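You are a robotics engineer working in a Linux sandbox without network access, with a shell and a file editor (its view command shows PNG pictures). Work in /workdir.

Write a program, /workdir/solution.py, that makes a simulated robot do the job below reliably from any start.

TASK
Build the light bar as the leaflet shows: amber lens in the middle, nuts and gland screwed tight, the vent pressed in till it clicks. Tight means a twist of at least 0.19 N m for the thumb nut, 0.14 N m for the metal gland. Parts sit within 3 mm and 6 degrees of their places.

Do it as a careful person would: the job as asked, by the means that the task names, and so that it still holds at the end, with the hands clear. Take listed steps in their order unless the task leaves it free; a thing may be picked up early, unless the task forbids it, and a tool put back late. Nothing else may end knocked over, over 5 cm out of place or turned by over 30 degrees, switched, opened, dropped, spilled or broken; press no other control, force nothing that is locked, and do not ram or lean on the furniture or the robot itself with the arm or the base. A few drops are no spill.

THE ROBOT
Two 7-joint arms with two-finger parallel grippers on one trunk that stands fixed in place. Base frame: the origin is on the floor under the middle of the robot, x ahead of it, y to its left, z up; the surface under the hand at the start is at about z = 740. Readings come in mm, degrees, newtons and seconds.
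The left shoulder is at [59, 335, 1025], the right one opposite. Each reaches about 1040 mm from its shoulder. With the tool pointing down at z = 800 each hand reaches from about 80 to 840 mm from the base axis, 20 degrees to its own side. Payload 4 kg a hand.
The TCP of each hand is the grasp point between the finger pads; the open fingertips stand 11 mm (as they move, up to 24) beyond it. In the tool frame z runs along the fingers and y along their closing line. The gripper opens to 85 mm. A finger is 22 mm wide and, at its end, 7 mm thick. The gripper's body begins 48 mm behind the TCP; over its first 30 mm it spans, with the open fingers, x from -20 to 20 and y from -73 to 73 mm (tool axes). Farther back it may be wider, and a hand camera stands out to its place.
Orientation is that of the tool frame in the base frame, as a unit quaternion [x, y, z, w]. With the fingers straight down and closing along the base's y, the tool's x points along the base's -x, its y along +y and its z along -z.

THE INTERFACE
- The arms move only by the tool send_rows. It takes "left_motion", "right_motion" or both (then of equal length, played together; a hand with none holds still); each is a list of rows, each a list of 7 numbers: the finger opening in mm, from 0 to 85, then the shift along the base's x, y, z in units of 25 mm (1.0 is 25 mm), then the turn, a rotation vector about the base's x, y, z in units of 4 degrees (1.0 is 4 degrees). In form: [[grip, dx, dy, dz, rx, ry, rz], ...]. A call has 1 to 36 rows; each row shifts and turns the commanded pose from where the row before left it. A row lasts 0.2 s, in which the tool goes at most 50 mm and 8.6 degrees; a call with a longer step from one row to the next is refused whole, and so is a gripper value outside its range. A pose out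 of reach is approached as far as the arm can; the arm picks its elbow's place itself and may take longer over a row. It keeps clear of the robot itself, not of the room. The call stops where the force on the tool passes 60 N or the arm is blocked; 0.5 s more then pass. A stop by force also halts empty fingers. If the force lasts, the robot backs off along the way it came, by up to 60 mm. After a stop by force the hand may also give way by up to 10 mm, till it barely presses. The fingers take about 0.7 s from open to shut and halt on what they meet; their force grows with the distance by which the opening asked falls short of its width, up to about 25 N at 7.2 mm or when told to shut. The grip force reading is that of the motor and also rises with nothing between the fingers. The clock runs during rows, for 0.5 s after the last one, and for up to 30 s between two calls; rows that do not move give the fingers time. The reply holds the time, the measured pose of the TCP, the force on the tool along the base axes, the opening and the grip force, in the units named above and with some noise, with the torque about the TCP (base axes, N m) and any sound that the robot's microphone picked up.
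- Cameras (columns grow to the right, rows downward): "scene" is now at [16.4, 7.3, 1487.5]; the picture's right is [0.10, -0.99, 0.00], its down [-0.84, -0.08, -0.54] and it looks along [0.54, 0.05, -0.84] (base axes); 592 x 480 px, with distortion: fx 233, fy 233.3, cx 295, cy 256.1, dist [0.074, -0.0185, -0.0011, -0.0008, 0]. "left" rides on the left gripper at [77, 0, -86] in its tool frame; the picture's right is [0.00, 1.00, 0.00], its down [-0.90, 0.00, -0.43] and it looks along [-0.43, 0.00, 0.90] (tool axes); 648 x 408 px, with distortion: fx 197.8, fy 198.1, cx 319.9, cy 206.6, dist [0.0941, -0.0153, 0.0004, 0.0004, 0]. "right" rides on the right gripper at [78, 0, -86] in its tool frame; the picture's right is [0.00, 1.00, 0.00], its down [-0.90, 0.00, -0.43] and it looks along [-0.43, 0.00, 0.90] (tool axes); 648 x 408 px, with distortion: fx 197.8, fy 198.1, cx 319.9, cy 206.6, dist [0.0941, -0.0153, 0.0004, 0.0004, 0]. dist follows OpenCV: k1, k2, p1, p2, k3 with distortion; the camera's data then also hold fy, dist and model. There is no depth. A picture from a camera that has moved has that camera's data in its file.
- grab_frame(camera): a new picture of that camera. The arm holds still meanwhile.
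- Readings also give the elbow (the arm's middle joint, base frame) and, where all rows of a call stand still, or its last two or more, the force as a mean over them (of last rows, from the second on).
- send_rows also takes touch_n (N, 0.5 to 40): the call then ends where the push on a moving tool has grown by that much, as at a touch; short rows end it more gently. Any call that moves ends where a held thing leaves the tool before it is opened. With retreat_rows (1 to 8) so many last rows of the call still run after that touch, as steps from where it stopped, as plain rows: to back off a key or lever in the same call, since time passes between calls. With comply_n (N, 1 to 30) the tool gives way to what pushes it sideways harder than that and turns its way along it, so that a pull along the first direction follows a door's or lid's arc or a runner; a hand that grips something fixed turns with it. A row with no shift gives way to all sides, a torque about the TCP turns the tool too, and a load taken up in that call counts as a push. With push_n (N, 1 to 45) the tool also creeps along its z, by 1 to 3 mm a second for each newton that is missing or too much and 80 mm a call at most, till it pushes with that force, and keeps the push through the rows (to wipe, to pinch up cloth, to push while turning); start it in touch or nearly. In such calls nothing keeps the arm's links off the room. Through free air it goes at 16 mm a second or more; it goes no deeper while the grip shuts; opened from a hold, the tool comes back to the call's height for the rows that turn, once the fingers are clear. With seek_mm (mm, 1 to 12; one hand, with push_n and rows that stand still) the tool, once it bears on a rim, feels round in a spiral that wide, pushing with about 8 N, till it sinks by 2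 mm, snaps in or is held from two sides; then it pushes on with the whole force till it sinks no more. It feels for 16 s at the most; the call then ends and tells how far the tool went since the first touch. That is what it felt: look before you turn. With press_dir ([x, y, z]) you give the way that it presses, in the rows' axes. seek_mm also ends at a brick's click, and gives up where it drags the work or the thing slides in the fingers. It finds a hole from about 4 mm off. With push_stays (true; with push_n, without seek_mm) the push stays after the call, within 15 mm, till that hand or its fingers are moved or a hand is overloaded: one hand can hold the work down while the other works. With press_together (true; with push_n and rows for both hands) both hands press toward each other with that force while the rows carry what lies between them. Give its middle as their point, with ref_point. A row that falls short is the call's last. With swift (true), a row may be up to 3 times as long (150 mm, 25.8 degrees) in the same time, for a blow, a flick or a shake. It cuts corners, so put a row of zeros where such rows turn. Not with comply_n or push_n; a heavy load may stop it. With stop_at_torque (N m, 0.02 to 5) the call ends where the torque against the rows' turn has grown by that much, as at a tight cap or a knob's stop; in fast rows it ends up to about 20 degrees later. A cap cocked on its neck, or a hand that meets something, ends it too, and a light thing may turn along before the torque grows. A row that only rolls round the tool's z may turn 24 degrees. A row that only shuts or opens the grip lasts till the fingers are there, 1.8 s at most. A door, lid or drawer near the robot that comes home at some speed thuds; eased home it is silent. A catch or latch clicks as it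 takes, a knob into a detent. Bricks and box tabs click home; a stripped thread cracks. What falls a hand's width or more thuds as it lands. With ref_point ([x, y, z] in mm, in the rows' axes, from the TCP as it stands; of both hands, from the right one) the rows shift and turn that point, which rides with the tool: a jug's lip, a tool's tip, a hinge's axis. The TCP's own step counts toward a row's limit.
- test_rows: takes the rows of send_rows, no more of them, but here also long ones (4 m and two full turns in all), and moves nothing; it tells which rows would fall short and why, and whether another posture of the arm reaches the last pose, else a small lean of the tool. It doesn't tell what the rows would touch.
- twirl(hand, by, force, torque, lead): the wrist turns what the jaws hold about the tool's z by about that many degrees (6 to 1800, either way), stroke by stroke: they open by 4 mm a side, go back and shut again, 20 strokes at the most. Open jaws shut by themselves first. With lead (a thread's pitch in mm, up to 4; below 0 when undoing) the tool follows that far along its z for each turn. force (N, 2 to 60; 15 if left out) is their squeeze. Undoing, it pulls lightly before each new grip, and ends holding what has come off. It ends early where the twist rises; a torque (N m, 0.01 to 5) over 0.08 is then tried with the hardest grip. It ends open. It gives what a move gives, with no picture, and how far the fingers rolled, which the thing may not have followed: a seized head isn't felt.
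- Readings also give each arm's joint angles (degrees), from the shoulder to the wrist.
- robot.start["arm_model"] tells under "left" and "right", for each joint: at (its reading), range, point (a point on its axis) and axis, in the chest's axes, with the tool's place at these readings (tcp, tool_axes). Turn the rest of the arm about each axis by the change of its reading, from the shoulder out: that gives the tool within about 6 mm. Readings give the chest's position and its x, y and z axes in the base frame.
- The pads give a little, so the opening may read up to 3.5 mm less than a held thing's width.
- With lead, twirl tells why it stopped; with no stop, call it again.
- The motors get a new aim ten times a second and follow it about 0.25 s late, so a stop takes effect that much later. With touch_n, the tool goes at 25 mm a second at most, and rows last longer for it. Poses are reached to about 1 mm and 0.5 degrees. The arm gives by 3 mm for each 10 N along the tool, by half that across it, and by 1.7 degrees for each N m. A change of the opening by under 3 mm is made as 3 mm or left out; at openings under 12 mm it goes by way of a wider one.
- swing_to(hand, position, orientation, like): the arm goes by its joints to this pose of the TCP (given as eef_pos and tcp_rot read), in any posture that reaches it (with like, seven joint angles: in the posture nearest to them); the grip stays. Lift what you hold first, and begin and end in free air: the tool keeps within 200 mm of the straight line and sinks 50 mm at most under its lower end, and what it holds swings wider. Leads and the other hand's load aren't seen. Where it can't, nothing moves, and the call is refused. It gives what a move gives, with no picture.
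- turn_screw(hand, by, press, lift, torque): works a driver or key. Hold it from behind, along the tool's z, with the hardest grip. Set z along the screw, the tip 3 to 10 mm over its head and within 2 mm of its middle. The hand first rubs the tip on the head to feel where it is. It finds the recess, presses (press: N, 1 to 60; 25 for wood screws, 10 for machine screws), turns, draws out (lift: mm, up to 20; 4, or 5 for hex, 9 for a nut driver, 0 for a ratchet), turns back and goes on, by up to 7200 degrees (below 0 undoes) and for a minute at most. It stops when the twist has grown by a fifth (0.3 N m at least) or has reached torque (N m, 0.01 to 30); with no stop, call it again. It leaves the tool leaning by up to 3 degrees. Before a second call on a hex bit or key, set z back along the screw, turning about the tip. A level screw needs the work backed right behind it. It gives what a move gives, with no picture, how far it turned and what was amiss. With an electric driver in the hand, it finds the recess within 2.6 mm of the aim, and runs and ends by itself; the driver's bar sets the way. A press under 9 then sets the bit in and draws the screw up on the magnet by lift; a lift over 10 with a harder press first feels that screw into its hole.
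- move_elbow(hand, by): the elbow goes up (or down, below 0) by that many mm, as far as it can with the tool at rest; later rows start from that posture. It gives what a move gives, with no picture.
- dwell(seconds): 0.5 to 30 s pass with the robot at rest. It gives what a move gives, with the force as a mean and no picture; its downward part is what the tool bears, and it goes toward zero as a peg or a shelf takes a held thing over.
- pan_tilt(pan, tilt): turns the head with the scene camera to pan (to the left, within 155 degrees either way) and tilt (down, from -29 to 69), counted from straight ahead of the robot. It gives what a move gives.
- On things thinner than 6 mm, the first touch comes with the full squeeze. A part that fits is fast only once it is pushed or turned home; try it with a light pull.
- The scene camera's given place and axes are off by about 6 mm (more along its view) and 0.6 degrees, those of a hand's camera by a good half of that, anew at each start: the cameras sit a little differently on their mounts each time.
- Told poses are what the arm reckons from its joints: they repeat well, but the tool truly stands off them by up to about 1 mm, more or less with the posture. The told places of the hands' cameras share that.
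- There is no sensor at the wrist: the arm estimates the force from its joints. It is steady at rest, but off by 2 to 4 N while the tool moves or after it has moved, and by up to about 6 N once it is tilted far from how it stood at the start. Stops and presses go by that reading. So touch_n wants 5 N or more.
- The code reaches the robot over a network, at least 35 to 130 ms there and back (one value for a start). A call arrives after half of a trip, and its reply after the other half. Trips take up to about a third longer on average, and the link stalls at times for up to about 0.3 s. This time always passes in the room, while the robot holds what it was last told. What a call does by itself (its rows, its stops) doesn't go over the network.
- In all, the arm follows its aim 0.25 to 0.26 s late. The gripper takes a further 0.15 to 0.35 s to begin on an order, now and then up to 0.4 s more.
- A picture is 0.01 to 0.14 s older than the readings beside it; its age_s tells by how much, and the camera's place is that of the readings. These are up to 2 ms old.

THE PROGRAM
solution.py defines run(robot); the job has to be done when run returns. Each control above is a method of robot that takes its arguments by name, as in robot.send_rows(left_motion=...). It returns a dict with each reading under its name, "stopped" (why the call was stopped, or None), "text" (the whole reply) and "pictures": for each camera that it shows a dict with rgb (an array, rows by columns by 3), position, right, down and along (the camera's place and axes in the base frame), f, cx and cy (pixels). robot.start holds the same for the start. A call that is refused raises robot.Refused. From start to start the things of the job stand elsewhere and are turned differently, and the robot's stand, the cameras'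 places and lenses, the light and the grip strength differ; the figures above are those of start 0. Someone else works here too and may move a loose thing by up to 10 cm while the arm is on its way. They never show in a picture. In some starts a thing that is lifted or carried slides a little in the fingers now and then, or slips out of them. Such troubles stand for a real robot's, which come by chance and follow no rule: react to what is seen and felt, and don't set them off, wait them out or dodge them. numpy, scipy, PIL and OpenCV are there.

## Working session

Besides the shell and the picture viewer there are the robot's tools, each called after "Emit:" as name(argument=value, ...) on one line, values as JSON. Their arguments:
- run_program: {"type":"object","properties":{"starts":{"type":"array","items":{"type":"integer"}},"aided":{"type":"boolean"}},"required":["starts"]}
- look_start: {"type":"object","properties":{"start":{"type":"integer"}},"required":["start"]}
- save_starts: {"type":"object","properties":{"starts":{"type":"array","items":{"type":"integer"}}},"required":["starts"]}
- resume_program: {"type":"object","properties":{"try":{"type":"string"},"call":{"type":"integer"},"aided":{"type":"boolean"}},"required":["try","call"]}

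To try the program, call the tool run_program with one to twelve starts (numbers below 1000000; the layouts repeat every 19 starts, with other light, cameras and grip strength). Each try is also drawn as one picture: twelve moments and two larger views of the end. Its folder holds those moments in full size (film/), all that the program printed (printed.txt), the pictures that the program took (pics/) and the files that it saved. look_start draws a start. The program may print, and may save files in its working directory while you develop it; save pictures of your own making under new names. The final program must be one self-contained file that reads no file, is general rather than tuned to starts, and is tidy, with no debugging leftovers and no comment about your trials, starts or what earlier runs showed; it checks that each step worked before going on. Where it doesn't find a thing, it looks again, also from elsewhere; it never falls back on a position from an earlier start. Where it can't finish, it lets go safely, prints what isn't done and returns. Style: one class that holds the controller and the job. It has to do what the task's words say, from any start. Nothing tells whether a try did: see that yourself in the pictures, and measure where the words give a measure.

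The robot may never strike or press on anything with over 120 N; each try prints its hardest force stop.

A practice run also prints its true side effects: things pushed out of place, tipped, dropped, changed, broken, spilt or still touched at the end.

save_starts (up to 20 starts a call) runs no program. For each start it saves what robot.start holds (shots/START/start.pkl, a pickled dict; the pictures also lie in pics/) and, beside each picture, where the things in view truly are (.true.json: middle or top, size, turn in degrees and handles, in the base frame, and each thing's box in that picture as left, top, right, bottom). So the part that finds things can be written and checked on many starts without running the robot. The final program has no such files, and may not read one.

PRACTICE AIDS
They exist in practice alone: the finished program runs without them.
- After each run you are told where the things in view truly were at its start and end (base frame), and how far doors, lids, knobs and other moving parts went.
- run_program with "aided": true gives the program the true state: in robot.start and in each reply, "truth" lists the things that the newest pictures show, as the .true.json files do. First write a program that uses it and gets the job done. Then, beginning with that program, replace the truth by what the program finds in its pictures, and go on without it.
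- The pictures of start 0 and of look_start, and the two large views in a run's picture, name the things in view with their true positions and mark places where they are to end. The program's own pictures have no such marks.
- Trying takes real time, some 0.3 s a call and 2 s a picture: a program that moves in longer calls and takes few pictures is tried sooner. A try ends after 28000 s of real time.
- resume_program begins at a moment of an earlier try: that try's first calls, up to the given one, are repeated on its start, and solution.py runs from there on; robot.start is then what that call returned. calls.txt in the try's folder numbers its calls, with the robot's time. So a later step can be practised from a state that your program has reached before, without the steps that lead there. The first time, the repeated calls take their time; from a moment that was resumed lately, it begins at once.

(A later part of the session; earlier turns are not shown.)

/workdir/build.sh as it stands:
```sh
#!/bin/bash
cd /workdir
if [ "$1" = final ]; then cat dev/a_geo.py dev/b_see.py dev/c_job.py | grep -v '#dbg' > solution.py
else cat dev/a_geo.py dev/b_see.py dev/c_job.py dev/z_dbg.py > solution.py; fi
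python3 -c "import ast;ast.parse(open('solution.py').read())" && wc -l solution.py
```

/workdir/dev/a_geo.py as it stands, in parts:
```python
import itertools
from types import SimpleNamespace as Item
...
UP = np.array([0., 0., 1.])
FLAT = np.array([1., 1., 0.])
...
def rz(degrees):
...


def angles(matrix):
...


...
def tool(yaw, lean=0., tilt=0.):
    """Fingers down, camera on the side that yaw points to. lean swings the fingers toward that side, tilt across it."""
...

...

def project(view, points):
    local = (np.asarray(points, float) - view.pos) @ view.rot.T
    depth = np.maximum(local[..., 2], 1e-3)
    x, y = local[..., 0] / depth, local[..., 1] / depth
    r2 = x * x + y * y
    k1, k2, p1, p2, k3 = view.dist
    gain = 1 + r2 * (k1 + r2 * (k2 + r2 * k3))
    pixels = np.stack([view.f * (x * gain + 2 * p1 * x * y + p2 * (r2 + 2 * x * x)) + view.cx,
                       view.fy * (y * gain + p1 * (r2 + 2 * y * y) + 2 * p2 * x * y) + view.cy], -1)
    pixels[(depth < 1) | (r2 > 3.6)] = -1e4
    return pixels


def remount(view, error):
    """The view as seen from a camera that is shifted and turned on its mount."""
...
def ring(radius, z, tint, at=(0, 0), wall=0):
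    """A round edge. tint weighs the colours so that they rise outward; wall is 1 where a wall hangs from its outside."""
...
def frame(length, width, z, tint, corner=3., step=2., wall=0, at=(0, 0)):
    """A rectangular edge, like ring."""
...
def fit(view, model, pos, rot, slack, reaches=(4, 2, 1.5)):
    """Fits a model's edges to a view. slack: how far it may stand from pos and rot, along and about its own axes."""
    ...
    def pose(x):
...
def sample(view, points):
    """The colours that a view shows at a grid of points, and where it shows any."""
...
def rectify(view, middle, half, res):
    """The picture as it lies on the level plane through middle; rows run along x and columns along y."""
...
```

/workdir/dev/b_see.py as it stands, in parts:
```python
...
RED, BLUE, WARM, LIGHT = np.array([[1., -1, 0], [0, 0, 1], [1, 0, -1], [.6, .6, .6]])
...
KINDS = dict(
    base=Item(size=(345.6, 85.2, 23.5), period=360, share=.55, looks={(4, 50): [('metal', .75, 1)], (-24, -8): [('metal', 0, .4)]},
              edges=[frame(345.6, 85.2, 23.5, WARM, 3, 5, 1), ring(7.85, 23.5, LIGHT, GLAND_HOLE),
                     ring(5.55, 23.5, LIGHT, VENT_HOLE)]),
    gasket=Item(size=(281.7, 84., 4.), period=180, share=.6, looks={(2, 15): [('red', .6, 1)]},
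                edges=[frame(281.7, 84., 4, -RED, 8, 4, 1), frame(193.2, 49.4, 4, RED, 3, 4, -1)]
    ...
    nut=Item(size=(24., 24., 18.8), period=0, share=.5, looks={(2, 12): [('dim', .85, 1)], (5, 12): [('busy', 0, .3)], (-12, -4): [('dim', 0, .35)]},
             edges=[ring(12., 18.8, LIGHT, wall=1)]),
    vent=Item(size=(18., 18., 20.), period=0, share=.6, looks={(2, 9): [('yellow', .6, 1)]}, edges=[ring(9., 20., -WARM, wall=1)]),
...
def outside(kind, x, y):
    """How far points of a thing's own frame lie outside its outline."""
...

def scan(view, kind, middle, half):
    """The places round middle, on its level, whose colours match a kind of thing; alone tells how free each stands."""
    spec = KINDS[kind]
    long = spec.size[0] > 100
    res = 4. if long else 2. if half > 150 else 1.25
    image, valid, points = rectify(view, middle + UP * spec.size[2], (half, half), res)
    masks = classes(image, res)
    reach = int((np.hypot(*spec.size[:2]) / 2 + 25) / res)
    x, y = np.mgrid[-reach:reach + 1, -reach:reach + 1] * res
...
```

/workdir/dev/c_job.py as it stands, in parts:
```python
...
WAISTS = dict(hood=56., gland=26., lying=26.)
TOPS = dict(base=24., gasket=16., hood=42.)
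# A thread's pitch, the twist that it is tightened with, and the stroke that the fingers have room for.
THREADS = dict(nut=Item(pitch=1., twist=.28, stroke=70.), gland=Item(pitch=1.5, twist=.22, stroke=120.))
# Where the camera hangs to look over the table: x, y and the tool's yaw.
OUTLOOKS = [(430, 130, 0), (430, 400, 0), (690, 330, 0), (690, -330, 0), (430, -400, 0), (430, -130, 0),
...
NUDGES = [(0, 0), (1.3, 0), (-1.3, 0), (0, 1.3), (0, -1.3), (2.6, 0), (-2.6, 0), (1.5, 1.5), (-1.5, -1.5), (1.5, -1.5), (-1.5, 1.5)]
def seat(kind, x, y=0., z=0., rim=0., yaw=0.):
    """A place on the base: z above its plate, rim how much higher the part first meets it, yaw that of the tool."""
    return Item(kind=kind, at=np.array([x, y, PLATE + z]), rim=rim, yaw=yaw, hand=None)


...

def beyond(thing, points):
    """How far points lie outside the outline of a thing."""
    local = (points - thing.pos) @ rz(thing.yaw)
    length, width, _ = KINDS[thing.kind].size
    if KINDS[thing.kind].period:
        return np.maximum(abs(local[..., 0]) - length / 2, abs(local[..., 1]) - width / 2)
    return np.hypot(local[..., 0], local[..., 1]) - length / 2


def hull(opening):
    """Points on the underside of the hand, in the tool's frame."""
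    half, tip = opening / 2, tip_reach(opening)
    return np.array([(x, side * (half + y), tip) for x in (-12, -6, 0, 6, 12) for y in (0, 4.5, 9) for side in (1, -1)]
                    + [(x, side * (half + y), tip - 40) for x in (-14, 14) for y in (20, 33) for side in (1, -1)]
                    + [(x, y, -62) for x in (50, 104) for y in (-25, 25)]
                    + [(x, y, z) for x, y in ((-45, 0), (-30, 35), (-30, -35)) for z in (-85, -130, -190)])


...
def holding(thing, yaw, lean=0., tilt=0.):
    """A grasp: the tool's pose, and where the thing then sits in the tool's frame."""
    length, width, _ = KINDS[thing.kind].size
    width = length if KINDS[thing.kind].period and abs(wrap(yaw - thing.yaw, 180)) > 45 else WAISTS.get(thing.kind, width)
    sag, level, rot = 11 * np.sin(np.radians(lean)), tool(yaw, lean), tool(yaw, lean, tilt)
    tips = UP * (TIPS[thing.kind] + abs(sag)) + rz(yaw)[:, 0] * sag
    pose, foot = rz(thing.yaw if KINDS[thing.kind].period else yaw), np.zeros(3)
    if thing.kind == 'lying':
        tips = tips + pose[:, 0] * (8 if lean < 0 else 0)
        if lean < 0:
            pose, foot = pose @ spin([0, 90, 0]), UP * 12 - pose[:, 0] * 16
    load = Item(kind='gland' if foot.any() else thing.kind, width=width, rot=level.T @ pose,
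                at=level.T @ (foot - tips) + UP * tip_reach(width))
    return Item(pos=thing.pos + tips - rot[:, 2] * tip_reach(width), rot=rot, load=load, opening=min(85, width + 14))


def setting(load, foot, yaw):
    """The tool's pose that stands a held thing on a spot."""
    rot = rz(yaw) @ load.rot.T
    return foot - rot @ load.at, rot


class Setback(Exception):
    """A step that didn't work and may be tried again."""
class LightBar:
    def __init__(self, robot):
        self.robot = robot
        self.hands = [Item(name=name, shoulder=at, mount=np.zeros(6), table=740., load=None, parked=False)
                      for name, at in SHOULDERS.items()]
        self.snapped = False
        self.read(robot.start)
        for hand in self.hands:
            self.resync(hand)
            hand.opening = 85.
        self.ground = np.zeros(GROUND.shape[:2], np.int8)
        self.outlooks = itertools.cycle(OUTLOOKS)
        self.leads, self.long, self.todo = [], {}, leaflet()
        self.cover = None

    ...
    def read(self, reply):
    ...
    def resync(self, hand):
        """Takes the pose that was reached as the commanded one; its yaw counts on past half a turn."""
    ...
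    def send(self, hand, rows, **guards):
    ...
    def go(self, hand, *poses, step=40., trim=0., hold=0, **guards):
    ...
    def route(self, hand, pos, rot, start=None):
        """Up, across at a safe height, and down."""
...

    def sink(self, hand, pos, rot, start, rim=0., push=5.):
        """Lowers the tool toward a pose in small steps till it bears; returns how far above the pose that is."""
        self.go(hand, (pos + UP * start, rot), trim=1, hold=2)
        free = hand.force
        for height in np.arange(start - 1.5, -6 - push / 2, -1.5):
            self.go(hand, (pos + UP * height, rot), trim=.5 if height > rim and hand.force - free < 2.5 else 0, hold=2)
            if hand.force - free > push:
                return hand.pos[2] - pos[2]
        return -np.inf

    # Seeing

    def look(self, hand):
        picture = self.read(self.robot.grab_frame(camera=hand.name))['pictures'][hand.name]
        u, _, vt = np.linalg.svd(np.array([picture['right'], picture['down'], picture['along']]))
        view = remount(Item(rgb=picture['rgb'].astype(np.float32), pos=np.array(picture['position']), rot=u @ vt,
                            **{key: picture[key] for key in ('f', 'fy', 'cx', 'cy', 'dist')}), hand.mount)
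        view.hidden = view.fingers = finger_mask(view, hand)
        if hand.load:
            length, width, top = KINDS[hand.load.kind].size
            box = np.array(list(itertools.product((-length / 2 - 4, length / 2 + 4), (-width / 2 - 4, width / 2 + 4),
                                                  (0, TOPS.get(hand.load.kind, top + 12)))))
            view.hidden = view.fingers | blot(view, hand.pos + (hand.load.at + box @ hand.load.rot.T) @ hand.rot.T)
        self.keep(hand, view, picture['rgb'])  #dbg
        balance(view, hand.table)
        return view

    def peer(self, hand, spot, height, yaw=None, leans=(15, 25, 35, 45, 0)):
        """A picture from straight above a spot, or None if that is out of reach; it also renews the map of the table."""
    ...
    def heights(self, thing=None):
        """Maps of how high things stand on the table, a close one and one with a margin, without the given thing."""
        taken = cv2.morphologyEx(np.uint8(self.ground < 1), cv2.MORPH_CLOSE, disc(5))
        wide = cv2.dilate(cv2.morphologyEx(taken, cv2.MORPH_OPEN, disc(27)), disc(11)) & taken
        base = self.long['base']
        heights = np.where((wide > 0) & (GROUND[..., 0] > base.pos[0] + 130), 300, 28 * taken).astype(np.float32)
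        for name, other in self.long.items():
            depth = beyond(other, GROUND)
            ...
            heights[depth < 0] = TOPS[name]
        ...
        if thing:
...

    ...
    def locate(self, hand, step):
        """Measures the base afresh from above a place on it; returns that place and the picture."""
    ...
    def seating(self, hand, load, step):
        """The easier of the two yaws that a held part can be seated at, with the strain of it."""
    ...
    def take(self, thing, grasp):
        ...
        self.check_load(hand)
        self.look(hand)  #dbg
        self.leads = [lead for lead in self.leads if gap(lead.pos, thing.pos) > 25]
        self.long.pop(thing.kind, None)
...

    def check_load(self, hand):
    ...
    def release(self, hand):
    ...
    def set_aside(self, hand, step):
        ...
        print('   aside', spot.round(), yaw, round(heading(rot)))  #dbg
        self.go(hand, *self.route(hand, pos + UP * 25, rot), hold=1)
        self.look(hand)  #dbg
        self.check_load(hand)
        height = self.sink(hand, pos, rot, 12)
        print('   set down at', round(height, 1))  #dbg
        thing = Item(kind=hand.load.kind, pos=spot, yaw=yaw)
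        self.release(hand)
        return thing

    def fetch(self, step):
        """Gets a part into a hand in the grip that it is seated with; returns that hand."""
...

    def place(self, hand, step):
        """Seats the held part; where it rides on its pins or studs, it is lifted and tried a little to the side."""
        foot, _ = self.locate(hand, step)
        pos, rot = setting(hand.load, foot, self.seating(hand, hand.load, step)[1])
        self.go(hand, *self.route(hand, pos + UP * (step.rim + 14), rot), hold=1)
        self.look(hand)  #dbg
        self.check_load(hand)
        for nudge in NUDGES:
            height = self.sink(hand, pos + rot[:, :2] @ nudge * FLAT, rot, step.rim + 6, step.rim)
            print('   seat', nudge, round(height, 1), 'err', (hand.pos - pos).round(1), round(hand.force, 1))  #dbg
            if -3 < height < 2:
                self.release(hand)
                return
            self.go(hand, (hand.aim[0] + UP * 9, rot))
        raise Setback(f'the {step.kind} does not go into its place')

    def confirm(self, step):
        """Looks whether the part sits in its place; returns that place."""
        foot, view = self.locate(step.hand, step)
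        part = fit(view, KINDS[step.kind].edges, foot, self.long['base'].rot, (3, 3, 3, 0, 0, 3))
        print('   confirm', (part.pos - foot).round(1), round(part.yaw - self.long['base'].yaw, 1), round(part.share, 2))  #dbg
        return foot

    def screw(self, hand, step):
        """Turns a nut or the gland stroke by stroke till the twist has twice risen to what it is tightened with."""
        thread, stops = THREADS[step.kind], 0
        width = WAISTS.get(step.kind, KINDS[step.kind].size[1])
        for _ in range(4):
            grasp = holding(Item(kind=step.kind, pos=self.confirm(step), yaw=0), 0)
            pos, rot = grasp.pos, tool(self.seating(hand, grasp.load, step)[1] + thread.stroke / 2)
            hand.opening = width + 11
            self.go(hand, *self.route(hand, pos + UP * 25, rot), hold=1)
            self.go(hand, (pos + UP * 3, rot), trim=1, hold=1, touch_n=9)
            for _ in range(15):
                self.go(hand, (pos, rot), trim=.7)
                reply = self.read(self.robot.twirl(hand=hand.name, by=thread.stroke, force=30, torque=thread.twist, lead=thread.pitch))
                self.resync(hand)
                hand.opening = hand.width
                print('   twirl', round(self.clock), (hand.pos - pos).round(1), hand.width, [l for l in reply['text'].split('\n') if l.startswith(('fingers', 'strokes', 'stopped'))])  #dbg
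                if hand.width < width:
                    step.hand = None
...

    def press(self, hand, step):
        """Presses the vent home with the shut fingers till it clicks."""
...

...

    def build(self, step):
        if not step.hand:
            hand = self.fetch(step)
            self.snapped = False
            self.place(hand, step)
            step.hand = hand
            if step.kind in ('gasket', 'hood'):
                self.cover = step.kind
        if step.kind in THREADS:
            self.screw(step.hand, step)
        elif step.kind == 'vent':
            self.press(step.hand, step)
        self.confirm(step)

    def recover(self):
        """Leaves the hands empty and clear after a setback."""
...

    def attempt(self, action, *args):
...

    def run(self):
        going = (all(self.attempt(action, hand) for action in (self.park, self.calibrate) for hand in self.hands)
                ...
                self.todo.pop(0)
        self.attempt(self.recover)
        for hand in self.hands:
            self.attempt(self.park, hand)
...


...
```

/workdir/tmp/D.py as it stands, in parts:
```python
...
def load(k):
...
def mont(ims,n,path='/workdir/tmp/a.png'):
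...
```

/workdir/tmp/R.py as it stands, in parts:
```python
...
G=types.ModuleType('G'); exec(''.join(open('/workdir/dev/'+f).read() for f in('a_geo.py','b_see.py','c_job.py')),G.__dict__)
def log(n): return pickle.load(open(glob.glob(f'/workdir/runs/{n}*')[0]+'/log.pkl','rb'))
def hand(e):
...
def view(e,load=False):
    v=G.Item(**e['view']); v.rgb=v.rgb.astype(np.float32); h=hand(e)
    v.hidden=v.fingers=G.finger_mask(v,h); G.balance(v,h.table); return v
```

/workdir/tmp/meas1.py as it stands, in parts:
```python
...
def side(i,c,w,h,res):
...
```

View /workdir/tmp/a.png

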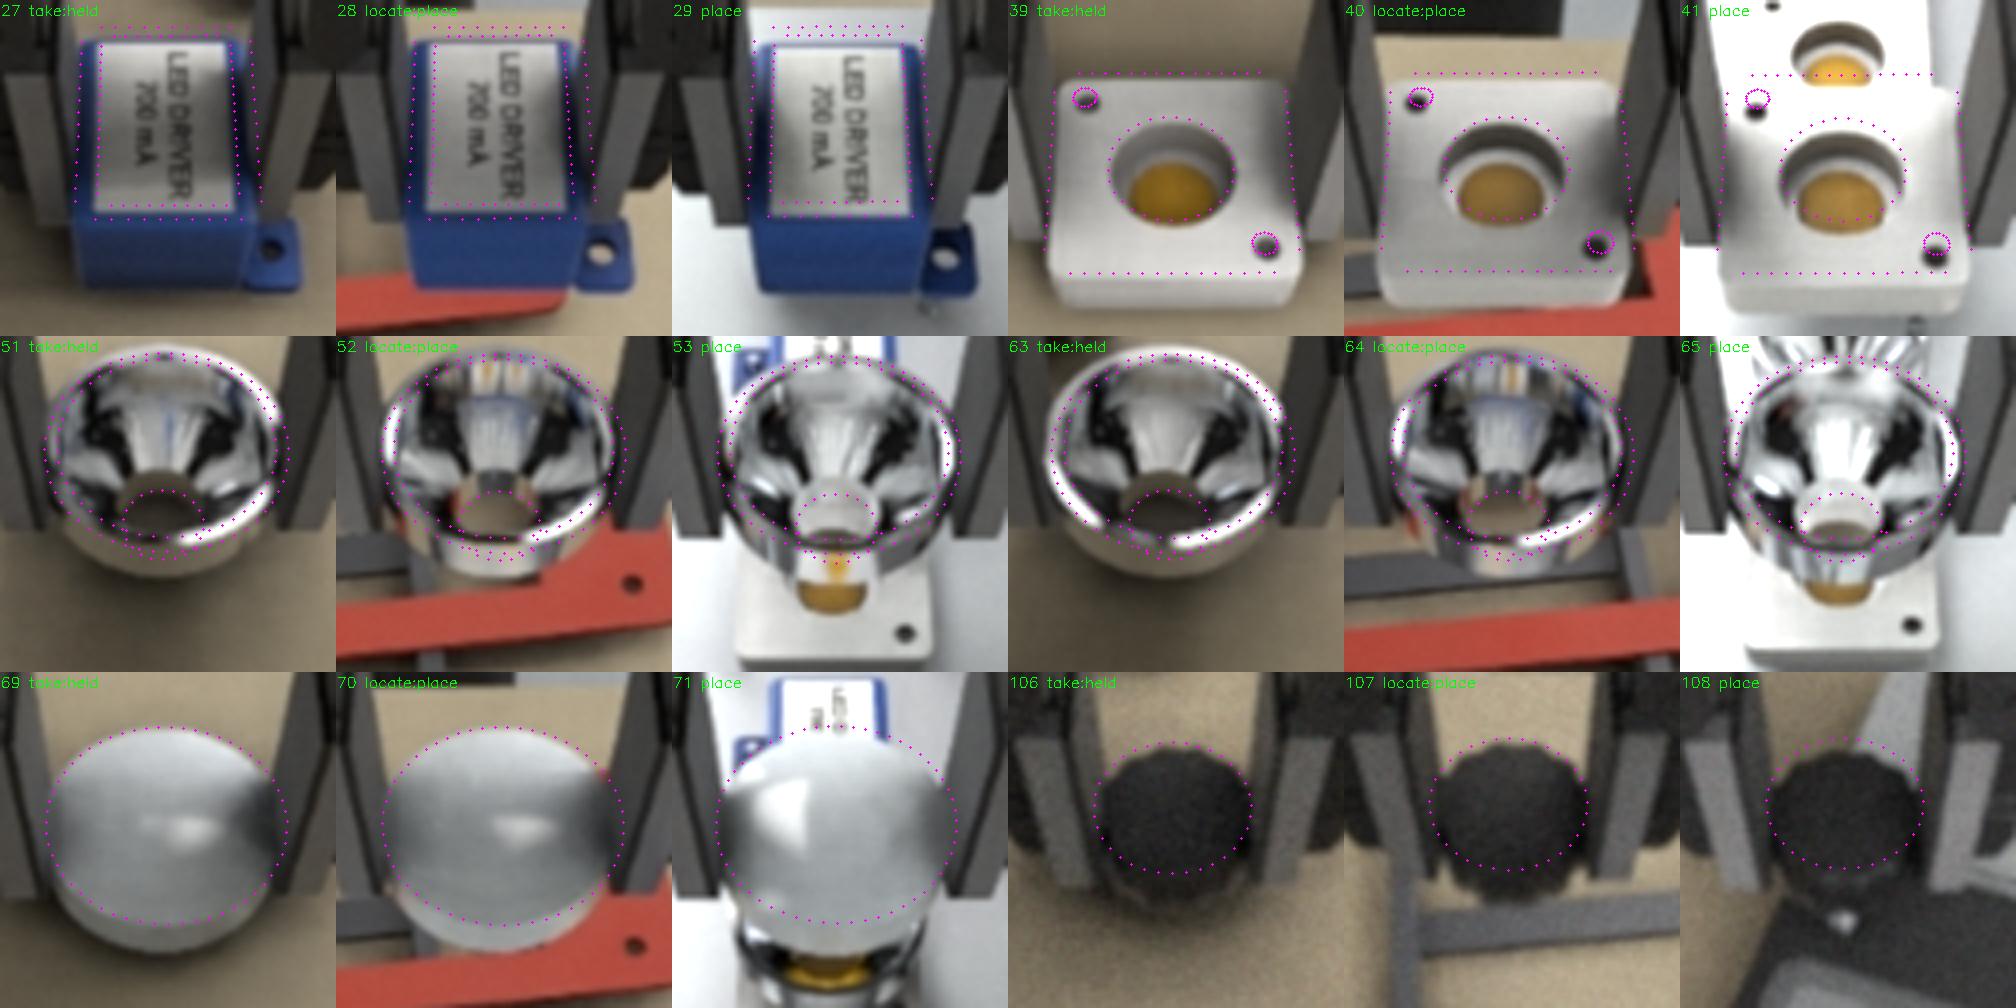

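```bash
cd /workdir && python3 - <<'E'
b=open('dev/b_see.py').read()
b+='''

def contours(view, points):
    """Which way the colours change over a grid of points, as unit complex numbers that don't tell up from down."""
    image, valid = sample(view, points)
    down, right = np.gradient(ndimage.gaussian_filter(np.log(image + 25), (1, 1, 0)), axis=(0, 1))
    change = np.sum((down + 1j * right) ** 2, 2)
    return change / (abs(change) + .003) * ndimage.binary_erosion(valid, iterations=2)


def slippage(before, after, load):
    """How far a held thing has slid down between two pictures, and how much alike it looks in them."""
    length, width, top = KINDS[load.kind].size
    x, y = np.mgrid[-length / 2 - 3:length / 2 + 3:.8, -width / 2 - 3:width / 2 + 3:.8]
    face = load.at + np.stack([x, y, top + 0 * x], -1) @ load.rot.T
    weight = contours(before, before.tool[0] + face @ before.tool[1].T) * (outside(load.kind, x, y) < 2 + 8 * (load.kind in ('driver', 'module')))
    points = after.tool[0] + face @ after.tool[1].T
    scores = {drop: np.sum(weight.conj() * contours(after, points - UP * drop)).real for drop in np.arange(-2, 16, .5)}
    drop = max(scores, key=scores.get)
    return drop, scores[drop] / np.sum(abs(weight) ** 2), scores
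'''
open('dev/b_see.py','w').write(b)
r=open('tmp/R.py').read()
r=r.replace("    v.hidden=v.fingers","""    if not hasattr(v,'tool'):
        v.pos=v.pos-np.array([-.19,-.88,-.56] if h.name=='left' else [-.68,.98,-.13]); v.tool=(h.pos,h.rot)
    v.hidden=v.fingers""")
open('tmp/R.py','w').write(r)
E
cd tmp; cat > t19.py <<'E'
from R import *
L=log(sys.argv[1])
for i,e in enumerate(L):
    h=hand(e)
    if not h.load: continue
    v=view(e)
    if e['tag']=='take:held': b=v; continue
    d,s,S=G.slippage(b,v,h.load); far=max(x for k,x in S.items() if abs(k-d)>2.5)/S[d]*s
    print(i,e['tag'],h.load.kind,d,round(s,2),round(far,2),end=' | ' if e['tag']=='locate:place' else '\n')
E
python3 t19.py 032; cat > t20.py <<'E'
from R import *
L=log(sys.argv[1])
for i,e in enumerate(L):
    if not e['tag'].startswith('locate'): continue
    h=hand(e); v=view(e); b=L[i+1]['base']; k=e['kind']; rot=G.rz(b[1]); off=np.array([-.19,-.88,0] if h.name=='left' else [-.68,.98,0])*(sys.argv[1]=='032')
    foot=b[0]-off+rot@e['step']
    f=G.fit(v,G.KINDS[k].edges,foot,rot,(2,2,0,0,0,3*bool(G.KINDS[k].period)),(2,1.5))
    print(i,e['tag'][7:],k,(f.pos-foot)[:2],round(f.share,2),end=' | ' if e['tag']=='locate:place' else '\n')
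E
python3 t20.py 032
```

```text
28 locate:place driver -0.5 0.72 0.39 | 29 place driver 0.0 0.63 0.27
34 locate:place module -0.5 0.83 0.42 | 35 place module 0.0 0.81 0.43
40 locate:place module -0.5 0.68 0.37 | 41 place module -0.5 0.66 0.43
46 locate:place module 0.0 0.84 0.41 | 47 place module 0.0 0.67 0.38
52 locate:place cup 0.0 0.52 0.26 | 53 place cup 0.0 0.38 0.25
58 locate:place cup 0.0 0.56 0.31 | 59 place cup 1.0 0.39 0.23
64 locate:place cup 0.0 0.54 0.29 | 65 place cup 1.0 0.38 0.29
70 locate:place flood -0.5 0.84 0.47 | 71 place flood 0.5 0.32 0.24
76 locate:place amber -0.5 0.94 0.68 | 77 place amber 0.0 0.57 0.42
82 locate:place flood 1.0 0.6 0.4 | 83 place flood 0.5 0.41 0.24
88 locate:place gasket 0.5 0.44 0.38 | 89 place gasket 0.0 0.53 0.48
94 locate:place hood 7.0 0.67 0.63 | 95 place hood 7.0 0.86 0.82
96 set_aside hood 10.0 0.68 0.66
97 set_aside hood 13.0 0.68 0.64
101 locate:place hood 0.5 0.63 0.57 | 102 place hood -0.5 0.76 0.71
107 locate:place nut 0.5 0.82 0.44 | 108 place nut 0.0 0.63 0.32
115 locate:place nut 0.0 0.81 0.46 | 116 place nut -0.5 0.56 0.31
125 locate:place nut 0.5 0.81 0.43 | 126 place nut 0.5 0.67 0.4
134 locate:place nut 0.5 0.69 0.37 | 135 place nut -0.5 0.51 0.25
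136 set_aside nut -2.0 0.09 0.03
137 set_aside nut -2.0 0.56 0.23
141 locate:place nut 1.5 0.81 0.52 | 142 place nut 1.0 0.55 0.37
143 set_aside nut 2.5 0.64 0.38
144 set_aside nut 2.0 0.67 0.42
148 locate:place nut -0.5 0.8 0.4 | 149 place nut -0.5 0.66 0.41
28 place driver [0. 0.] 0.0 | 30 confirm driver [-0.33 -0.35] 0.99
34 place module [-0.18 -0.55] 0.15 | 36 confirm module [-0.36  0.23] 0.91
40 place module [0.21 0.05] 0.23 | 42 confirm module [0.19 0.37] 0.96
46 place module [-0.25  1.05] 0.23 | 48 confirm module [0.08 1.18] 1.0
52 place cup [-0.34 -0.05] 0.18 | 54 confirm cup [-0.54  0.09] 0.34
58 place cup [0.14 0.17] 0.17 | 60 confirm cup [-0.11  0.32] 0.32
64 place cup [0.03 1.22] 0.15 | 66 confirm cup [-0.33  0.24] 0.28
70 place flood [ 0.1  -1.45] 0.35 | 72 confirm flood [-0.59 -0.99] 1.0
76 place amber [0.85 0.7 ] 0.05 | 78 confirm amber [-0.23 -0.81] 1.0
82 place flood [ 1.26 -1.22] 0.32 | 84 confirm flood [-0.21 -0.32] 1.0
88 place gasket [ 0.02 -0.  ] 0.0 | 90 confirm gasket [-0.04  0.14] 0.84
94 place hood [ 0.99 -0.57] 0.28 | 101 place hood [ 0.15 -0.61] 0.24 | 103 confirm hood [-0.07  0.21] 0.68
107 place nut [-1.02  1.22] 0.43 | 109 confirm nut [0.19 0.32] 0.26
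110 confirm nut [-0.74  0.44] 0.61
111 confirm nut [-1.32  0.74] 0.57
115 place nut [ 1.2  -1.54] 0.45 | 117 confirm nut [ 0.65 -0.36] 0.77
118 confirm nut [ 1.18 -1.1 ] 0.77
119 confirm nut [ 1.41 -1.26] 0.77
125 place nut [0.84 1.11] 0.42 | 134 place nut [0.72 1.13] 0.35 | 141 place nut [1.37 0.97] 0.42 | 148 place nut [1.07 1.06] 0.48 | 150 confirm nut [0.47 0.07] 0.7
151 confirm nut [1.25 0.44] 0.62
152 confirm nut [1.17 0.76] 0.58
```

```bash
cd /workdir/tmp; cat > t21.py <<'E'
from R import *
L=log('032'); ims=[]
for i in (52,54,60,66,72,78,107,109,111,115,117,119):
    e=L[i]; h=hand(e); v=view(e); b=L[i+1]['base']; k=e['kind']; rot=G.rz(b[1]); off=np.array([-.19,-.88,0] if h.name=='left' else [-.68,.98,0])
    foot=b[0]-off+rot@e['step']
    im=G.rectify(v,foot+[0,0,G.KINDS[k].size[2]],(28,28),.2)[0]
    for r in {'cup':(7.4,17,19),'nut':(12,)}.get(k,(19,)):
        for a in np.arange(0,6.28,.3): cv2.circle(im,(int(140+r*5*np.cos(a)),int(140+r*5*np.sin(a))),1,(255,0,255),-1)
    ims.append(im)
    if k=='cup':
        print(i,[[round(G.fit(v,[G.ring(r,24.8,t)],foot,rot,(1,1,0,0,0,0),(2,1.5)).share,2) for t in (G.LIGHT,-G.LIGHT,None)] for r in (17,19)])
mont(ims,6)
E
python3 t21.py
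```

```text
52 [[0.04, 0.31, 0.27], [0.12, 0.23, 0.3]]
54 [[0.53, 0.37, 0.57], [0.33, 0.39, 0.44]]
60 [[0.41, 0.37, 0.78], [0.33, 0.51, 0.72]]
66 [[0.45, 0.33, 0.47], [0.35, 0.44, 0.51]]
```

View /workdir/tmp/a.png

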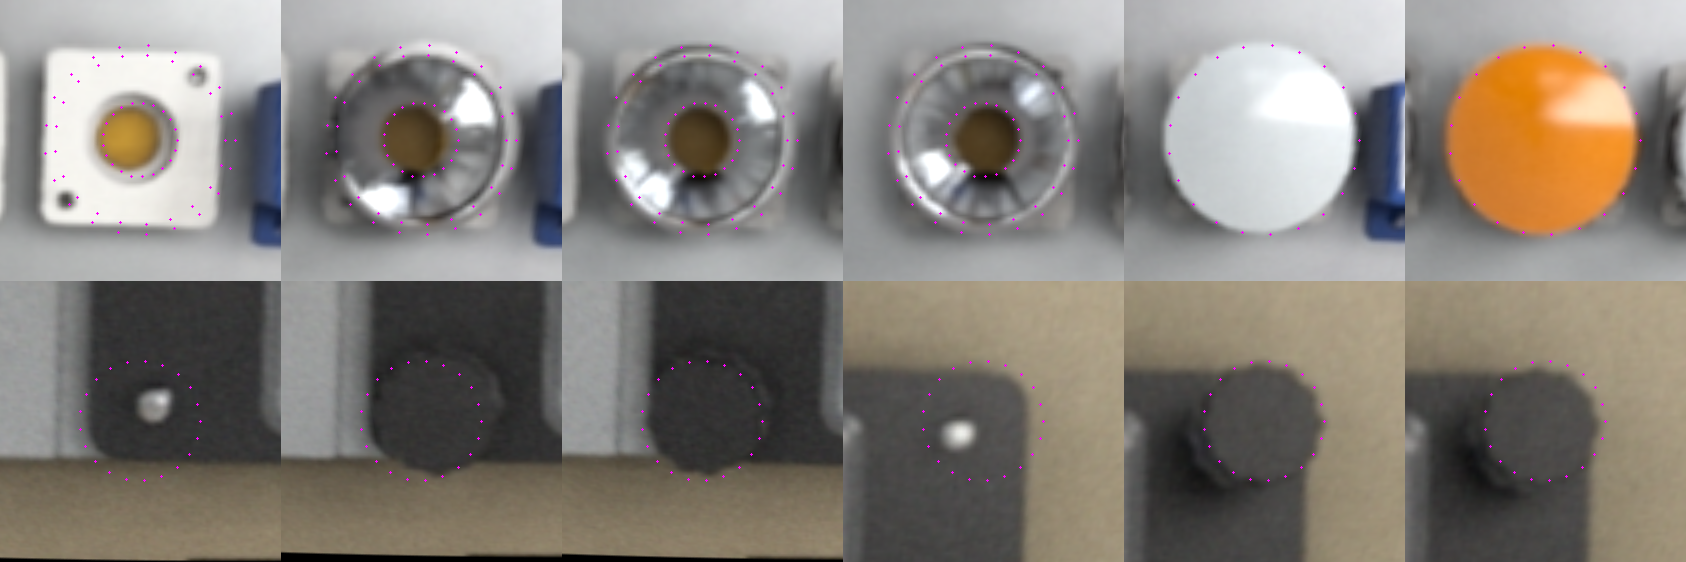

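```bash
cd /workdir && python3 - <<'E'
b=open('dev/b_see.py').read()
b=b[:b.index('def contours')]+'''def contours(view, load, face, drop):
    """Which way the colours change over the face of a held thing, as complex numbers that don't tell up from down."""
    points = view.tool_pos + (load.at + face @ load.rot.T) @ view.tool_rot.T - UP * drop
    image, valid = sample(Item(**{**vars(view), 'hidden': view.fingers}), points)
    down, right = np.gradient(ndimage.gaussian_filter(np.log(image + 25), (1, 1, 0)), axis=(0, 1))
    change = np.sum((down + 1j * right) ** 2, 2)
    return change / (abs(change) + .003) * ndimage.binary_erosion(valid, iterations=2)


def footprint(kind, margin, z):
    """A grid of points over a thing's outline, in its own frame, and which of them lie within it."""
    length, width, _ = KINDS[kind].size
    x, y = np.mgrid[-length / 2 - 3:length / 2 + 3:.8, -width / 2 - 3:width / 2 + 3:.8]
    points = np.stack([x, y, z + 0 * x], -1)
    return points, beyond(Item(kind=kind, pos=np.zeros(3), yaw=0.), points) < margin


def slippage(view, load):
    """How far a held thing has slid down since the picture that was taken when it was gripped."""
    face, within = footprint(load.kind, 2, KINDS[load.kind].size[2])
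    gripped = contours(load.view, load, face, 0).conj() * within
    drop = max(np.arange(0, 16, .5), key=lambda drop: np.sum(gripped * contours(view, load, face, drop)).real
               * (1.15 if abs(drop - load.drop) < 1.6 else 1))
    return drop if drop > 1.2 else 0.


def change(before, after, kind, pos, rot):
    """How much the colours differ between two pictures, at most, on the place of a thing."""
    points, within = footprint(kind, -3, 0)
    (first, seen), (second, seen_again) = (sample(view, pos + points @ rot.T) for view in (before, after))
    difference = ndimage.gaussian_filter(np.log((first + 25) / (second + 25)), (2, 2, 0))
    return np.max(abs(difference).max(2) * (within & ndimage.binary_erosion(seen & seen_again, iterations=4)))
'''
b=b.replace("edges=[ring(12., 18.8, LIGHT, wall=1)]","edges=[ring(12.3, 17.8, LIGHT, wall=1)]")
c=open('dev/c_job.py').read()
def rep(a,n):
    global c
    assert c.count(a)==1,(c.count(a),a)
    c=c.replace(a,n)
def cut(a,z,n=''):
    global c
    i=c.index(a); j=c.index(z,i); old=c[i:j]; c=c[:i]+n+c[j:]; return old
bey=cut('def beyond(','def hull(')
b=b.replace('def scan(',bey+'def scan(')
open('dev/b_see.py','w').write(b)
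cut("# A thread's pitch","# Where the camera","""# A thread's pitch, the twist that it is tightened with, the stroke that there is room for, and how many strokes run free.
THREADS = dict(nut=Item(pitch=1., twist=.28, stroke=70., free=23), gland=Item(pitch=1.5, twist=.22, stroke=120., free=7))
""")
rep("rim=rim, yaw=yaw, hand=None)","rim=rim, yaw=yaw, hand=None, spun=False)")
rep("width=width, rot=level.T @ pose,","width=width, drop=0., rot=level.T @ pose,")
rep("return foot - rot @ load.at, rot","return foot + UP * load.drop - rot @ load.at, rot")
rep("""            hand.opening = 85.
        self.ground""","""            picture = robot.start['pictures'][hand.name]
            hand.lever = camera_axes(picture) @ (picture['position'] - hand.pos)
            hand.opening = 85.
        self.ground""")
cut("    def sink(","    # Seeing",'''    def sink(self, hand, pos, rot, rim):
        """Lowers the tool toward a pose in small steps till it bears; returns how far above the pose that is."""
        self.go(hand, (pos + UP * (rim + 5), rot), step=5, trim=1, hold=2, touch_n=10)
        free = hand.force
        for height in np.arange(rim + 3.5, -9, -1.5):
            self.go(hand, (pos + UP * height, rot), trim=.6 * (height > rim and hand.force - free < 2.5), hold=2)
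            if hand.force - free > 5:
                return hand.pos[2] - pos[2]
        return -np.inf

''')
cut("        u, _, vt = np.linalg.svd","        view.hidden = view.fingers",'''        axes = camera_axes(picture)
        view = remount(Item(rgb=picture['rgb'].astype(np.float32), pos=hand.pos + axes.T @ hand.lever, rot=axes,
                            tool_pos=hand.pos, tool_rot=hand.rot,
                            **{key: picture[key] for key in ('f', 'fy', 'cx', 'cy', 'dist')}), hand.mount)
''')
rep("""    def look(self, hand):
""",'''    def look(self, hand):
        """A picture of a hand's camera, placed by the TCP's reading so that seeing and moving share one frame."""
''')
rep("""        self.look(hand)  #dbg
        self.leads =""","""        load.view = self.look(hand)
        self.leads =""")
rep("""        height = self.sink(hand, pos, rot, 12)
        print('   set down at', round(height, 1))  #dbg
""","""        with contextlib.suppress(Setback):
            self.sink(hand, pos, rot, 8)
        print('   set down at', (hand.pos - pos).round(1))  #dbg
""")
rep("""        self.go(hand, *self.route(hand, pos + UP * 25, rot), hold=1)
        self.look(hand)  #dbg
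""","""        self.go(hand, *self.route(hand, pos + UP * 25, rot), hold=1)
""")
cut("    def place(","    def press(",'''    def place(self, hand, step):
        """Seats the held part; where it rides on its pins or studs, it is lifted and tried a little to the side."""
        load = hand.load
        foot, empty = self.locate(hand, step)
        load.drop, yaw = slippage(empty, load), self.seating(hand, load, step)[1]
        self.go(hand, *self.route(hand, *setting(load, foot + UP * (step.rim + 14), yaw)), hold=2)
        print('   drop', load.drop, end='')  #dbg
        load.drop = slippage(self.look(hand), load)
        print(' drop', load.drop)  #dbg
        self.check_load(hand)
        pos, rot = setting(load, foot, yaw)
        for nudge in NUDGES:
            height = self.sink(hand, pos + rot[:, :2] @ nudge * FLAT, rot, step.rim)
            print('   seat', nudge, round(height, 1), 'err', (hand.pos - pos).round(1), angles(hand.rot @ rot.T).round(1), round(hand.force, 1))  #dbg
            if -3.5 < height < (np.inf if step.kind in THREADS else min(3.5, step.rim / 2)):
                self.release(hand)
                _, view = self.locate(hand, step)
                self.report(view, step, change(empty, view, step.kind, foot, rz(yaw)))  #dbg
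                if change(empty, view, step.kind, foot, rz(yaw)) < .25:
                    raise Setback(f'the {step.kind} has not stayed in its place')
                return
            self.go(hand, (pos + UP * (max(height, step.rim) + 9), rot))
            if height > step.rim + 3:
                break
        raise Setback(f'the {step.kind} does not go into its place')

    def straddle(self, hand, step):
        """Lowers the open fingers round a part that stands on its thread; returns that pose."""
        base = self.long['base']
        grasp = holding(Item(kind=step.kind, pos=base.pos + base.rot @ step.at, yaw=0.), 0)
        pos, rot = grasp.pos, tool(self.seating(hand, grasp.load, step)[1] + THREADS[step.kind].stroke / 2)
        hand.opening = grasp.load.width + 11
        self.go(hand, *self.route(hand, pos + UP * 25, rot), hold=1)
        self.go(hand, (pos + UP * 3, rot), trim=1, hold=1, touch_n=9)
        self.go(hand, (pos, rot), trim=.7, hold=1)
        return pos, rot

    def screw(self, hand, step):
        """Runs a nut or the gland down its thread, then tightens it till the twist is reached twice in a row."""
        thread, width, stops = THREADS[step.kind], WAISTS.get(step.kind, KINDS[step.kind].size[1]), 0
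        if not step.spun:
            self.straddle(hand, step)
            step.spun, count = True, int(np.ceil(thread.stroke / 20))
            self.send(hand, thread.free * [[opening, 0, 0, 0, 0, 0, way * turn / 4]
                                           for opening, way in ((width - 11, -1), (width + 9, 1))
                                           for turn in [0] + count * [thread.stroke / count]])
            self.locate(hand, step)
        pos, rot = self.straddle(hand, step)
        for _ in range(thread.free + 10):
            reply = self.read(self.robot.twirl(hand=hand.name, by=thread.stroke, force=30, torque=thread.twist, lead=thread.pitch))
            self.resync(hand)
            hand.opening = hand.width
            print('   twirl', round(self.clock), (hand.pos - pos).round(1), hand.width, [l for l in reply['text'].split('\\n') if l.startswith(('fingers', 'strokes', 'stopped'))])  #dbg
            if hand.width < width:
                step.hand, step.spun = None, False
                raise Setback(f'the {step.kind} is not on its thread')
            stops = stops + 1 if 'torque asked' in (reply['stopped'] or '') else 0
            if stops == 2:
                return
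            self.go(hand, (pos, rot), hold=1)
        raise Setback(f'the {step.kind} does not get tight')

''')
rep("grasp = holding(Item(kind=step.kind, pos=self.confirm(step), yaw=0), 0)\n        pos = grasp.pos + UP","base = self.long['base']\n        grasp = holding(Item(kind=step.kind, pos=base.pos + base.rot @ step.at, yaw=0.), 0)\n        pos = grasp.pos + UP")
cut("    def build(","    def recover(",'''    def build(self, step):
        if step.hand:
            self.locate(step.hand, step)
        else:
            hand = self.fetch(step)
            self.snapped = False
            self.place(hand, step)
            step.hand = hand
        if step.kind in THREADS:
            self.screw(step.hand, step)
        elif step.kind == 'vent':
            self.press(step.hand, step)

''')
rep("""                self.release(hand)
                _, view =""","""                self.release(hand)
                self.cover = step.kind if step.kind in TOPS else self.cover
                _, view =""")
rep("""        self.attempt(self.recover)
""","""        self.final()  #dbg
        self.attempt(self.recover)
""")
open('dev/c_job.py','w').write(c)
a=open('dev/a_geo.py').read()
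a=a.replace("import itertools","import contextlib\nimport itertools").replace("def project(",'''def camera_axes(picture):
    u, _, vt = np.linalg.svd(np.array([picture['right'], picture['down'], picture['along']]))
    return u @ vt


def project(''')
open('dev/a_geo.py','w').write(a)
z=open('dev/z_dbg.py').read()
z=z.replace("def run(",'''def report(self, view, step, ch):
    b = self.long['base']; foot = b.pos + b.rot @ step.at
    p = fit(view, KINDS[step.kind].edges, foot, b.rot, (2, 2, 0, 0, 0, 3 * bool(KINDS[step.kind].period)), (2, 1.5))
    print('   confirm', (p.pos - foot)[:2].round(1), round(p.share, 2), 'change', round(ch, 2))
LightBar.report = report
def final(self):
    try:
        h = self.hands[1]; b = self.long['base']
        if not h.load:
            self.peer(h, b.pos + b.rot @ [146, 0, 0] - [60, 0, 0], 110, 0, (45,))
            print('FINAL', round(self.clock), [(t['name'][-6:], t['centre'], t['tilt']) for t in self.reply.get('truth') or [] if 'gland' in t['name'] or 'vent' in t['name']])
    except Exception as e: print(e)
LightBar.final = final
def run(''')
open('dev/z_dbg.py','w').write(z)
r=open('tmp/R.py').read()
r=r.replace("if not hasattr(v,'tool'):","if not hasattr(v,'tool_pos'):").replace("v.tool=(h.pos,h.rot)","v.tool_pos,v.tool_rot=h.pos,h.rot")
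open('tmp/R.py','w').write(r)
E
./build.sh; cd tmp; cat > t22.py <<'E'
from R import *
import time
L=log('032')
for i,e in enumerate(L[:122]):
    h=hand(e); 
    if e['tag'] not in('take:held','locate:place','place','locate:confirm'): continue
    v=view(e)
    if e['tag']=='take:held': b=v; d=0; continue
    if h.load:
        h.load.view=b; h.load.drop=d; t=time.time(); d=G.slippage(v,h.load); print(i,e['kind'],d,round(time.time()-t,1),end=' | ')
        if e['tag']=='locate:place': emp=v
    else:
        B=L[i+1]['base']; rot=G.rz(B[1]); foot=B[0]+rot@e['step']
        print('change',round(G.change(emp,v,e['kind'],foot,rot),2))
E
python3 t22.py
```

```text
1036 solution.py
28 driver 0.0 0.0 | 29 driver 0.0 0.0 | change 0.69
34 module 0.0 0.0 | 35 module 0.0 0.0 | change 1.07
40 module 0.0 0.0 | 41 module 0.0 0.0 | change 1.08
46 module 0.0 0.0 | 47 module 0.0 0.0 | change 1.13
52 cup 0.0 0.0 | 53 cup 0.0 0.0 | change 1.06
58 cup 0.0 0.0 | 59 cup 0.0 0.0 | change 1.14
64 cup 0.0 0.0 | 65 cup 0.0 0.0 | change 1.07
70 flood 0.0 0.0 | 71 flood 0.0 0.0 | change 1.42
76 amber 0.0 0.0 | 77 amber 0.0 0.0 | change 1.37
82 flood 0.0 0.0 | 83 flood 0.0 0.0 | change 1.57
88 gasket 0.0 0.2 | 89 gasket 0.0 0.2 | change 1.28
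94 hood 7.0 0.2 | 95 hood 7.0 0.2 | 101 hood 0.0 0.2 | 102 hood 0.0 0.2 | change 1.01
107 nut 0.0 0.0 | 108 nut 0.0 0.0 | change 0.72
change 0.75
change 0.76
115 nut 0.0 0.0 | 116 nut 0.0 0.0 | change 0.71
change 0.73
change 0.73
```

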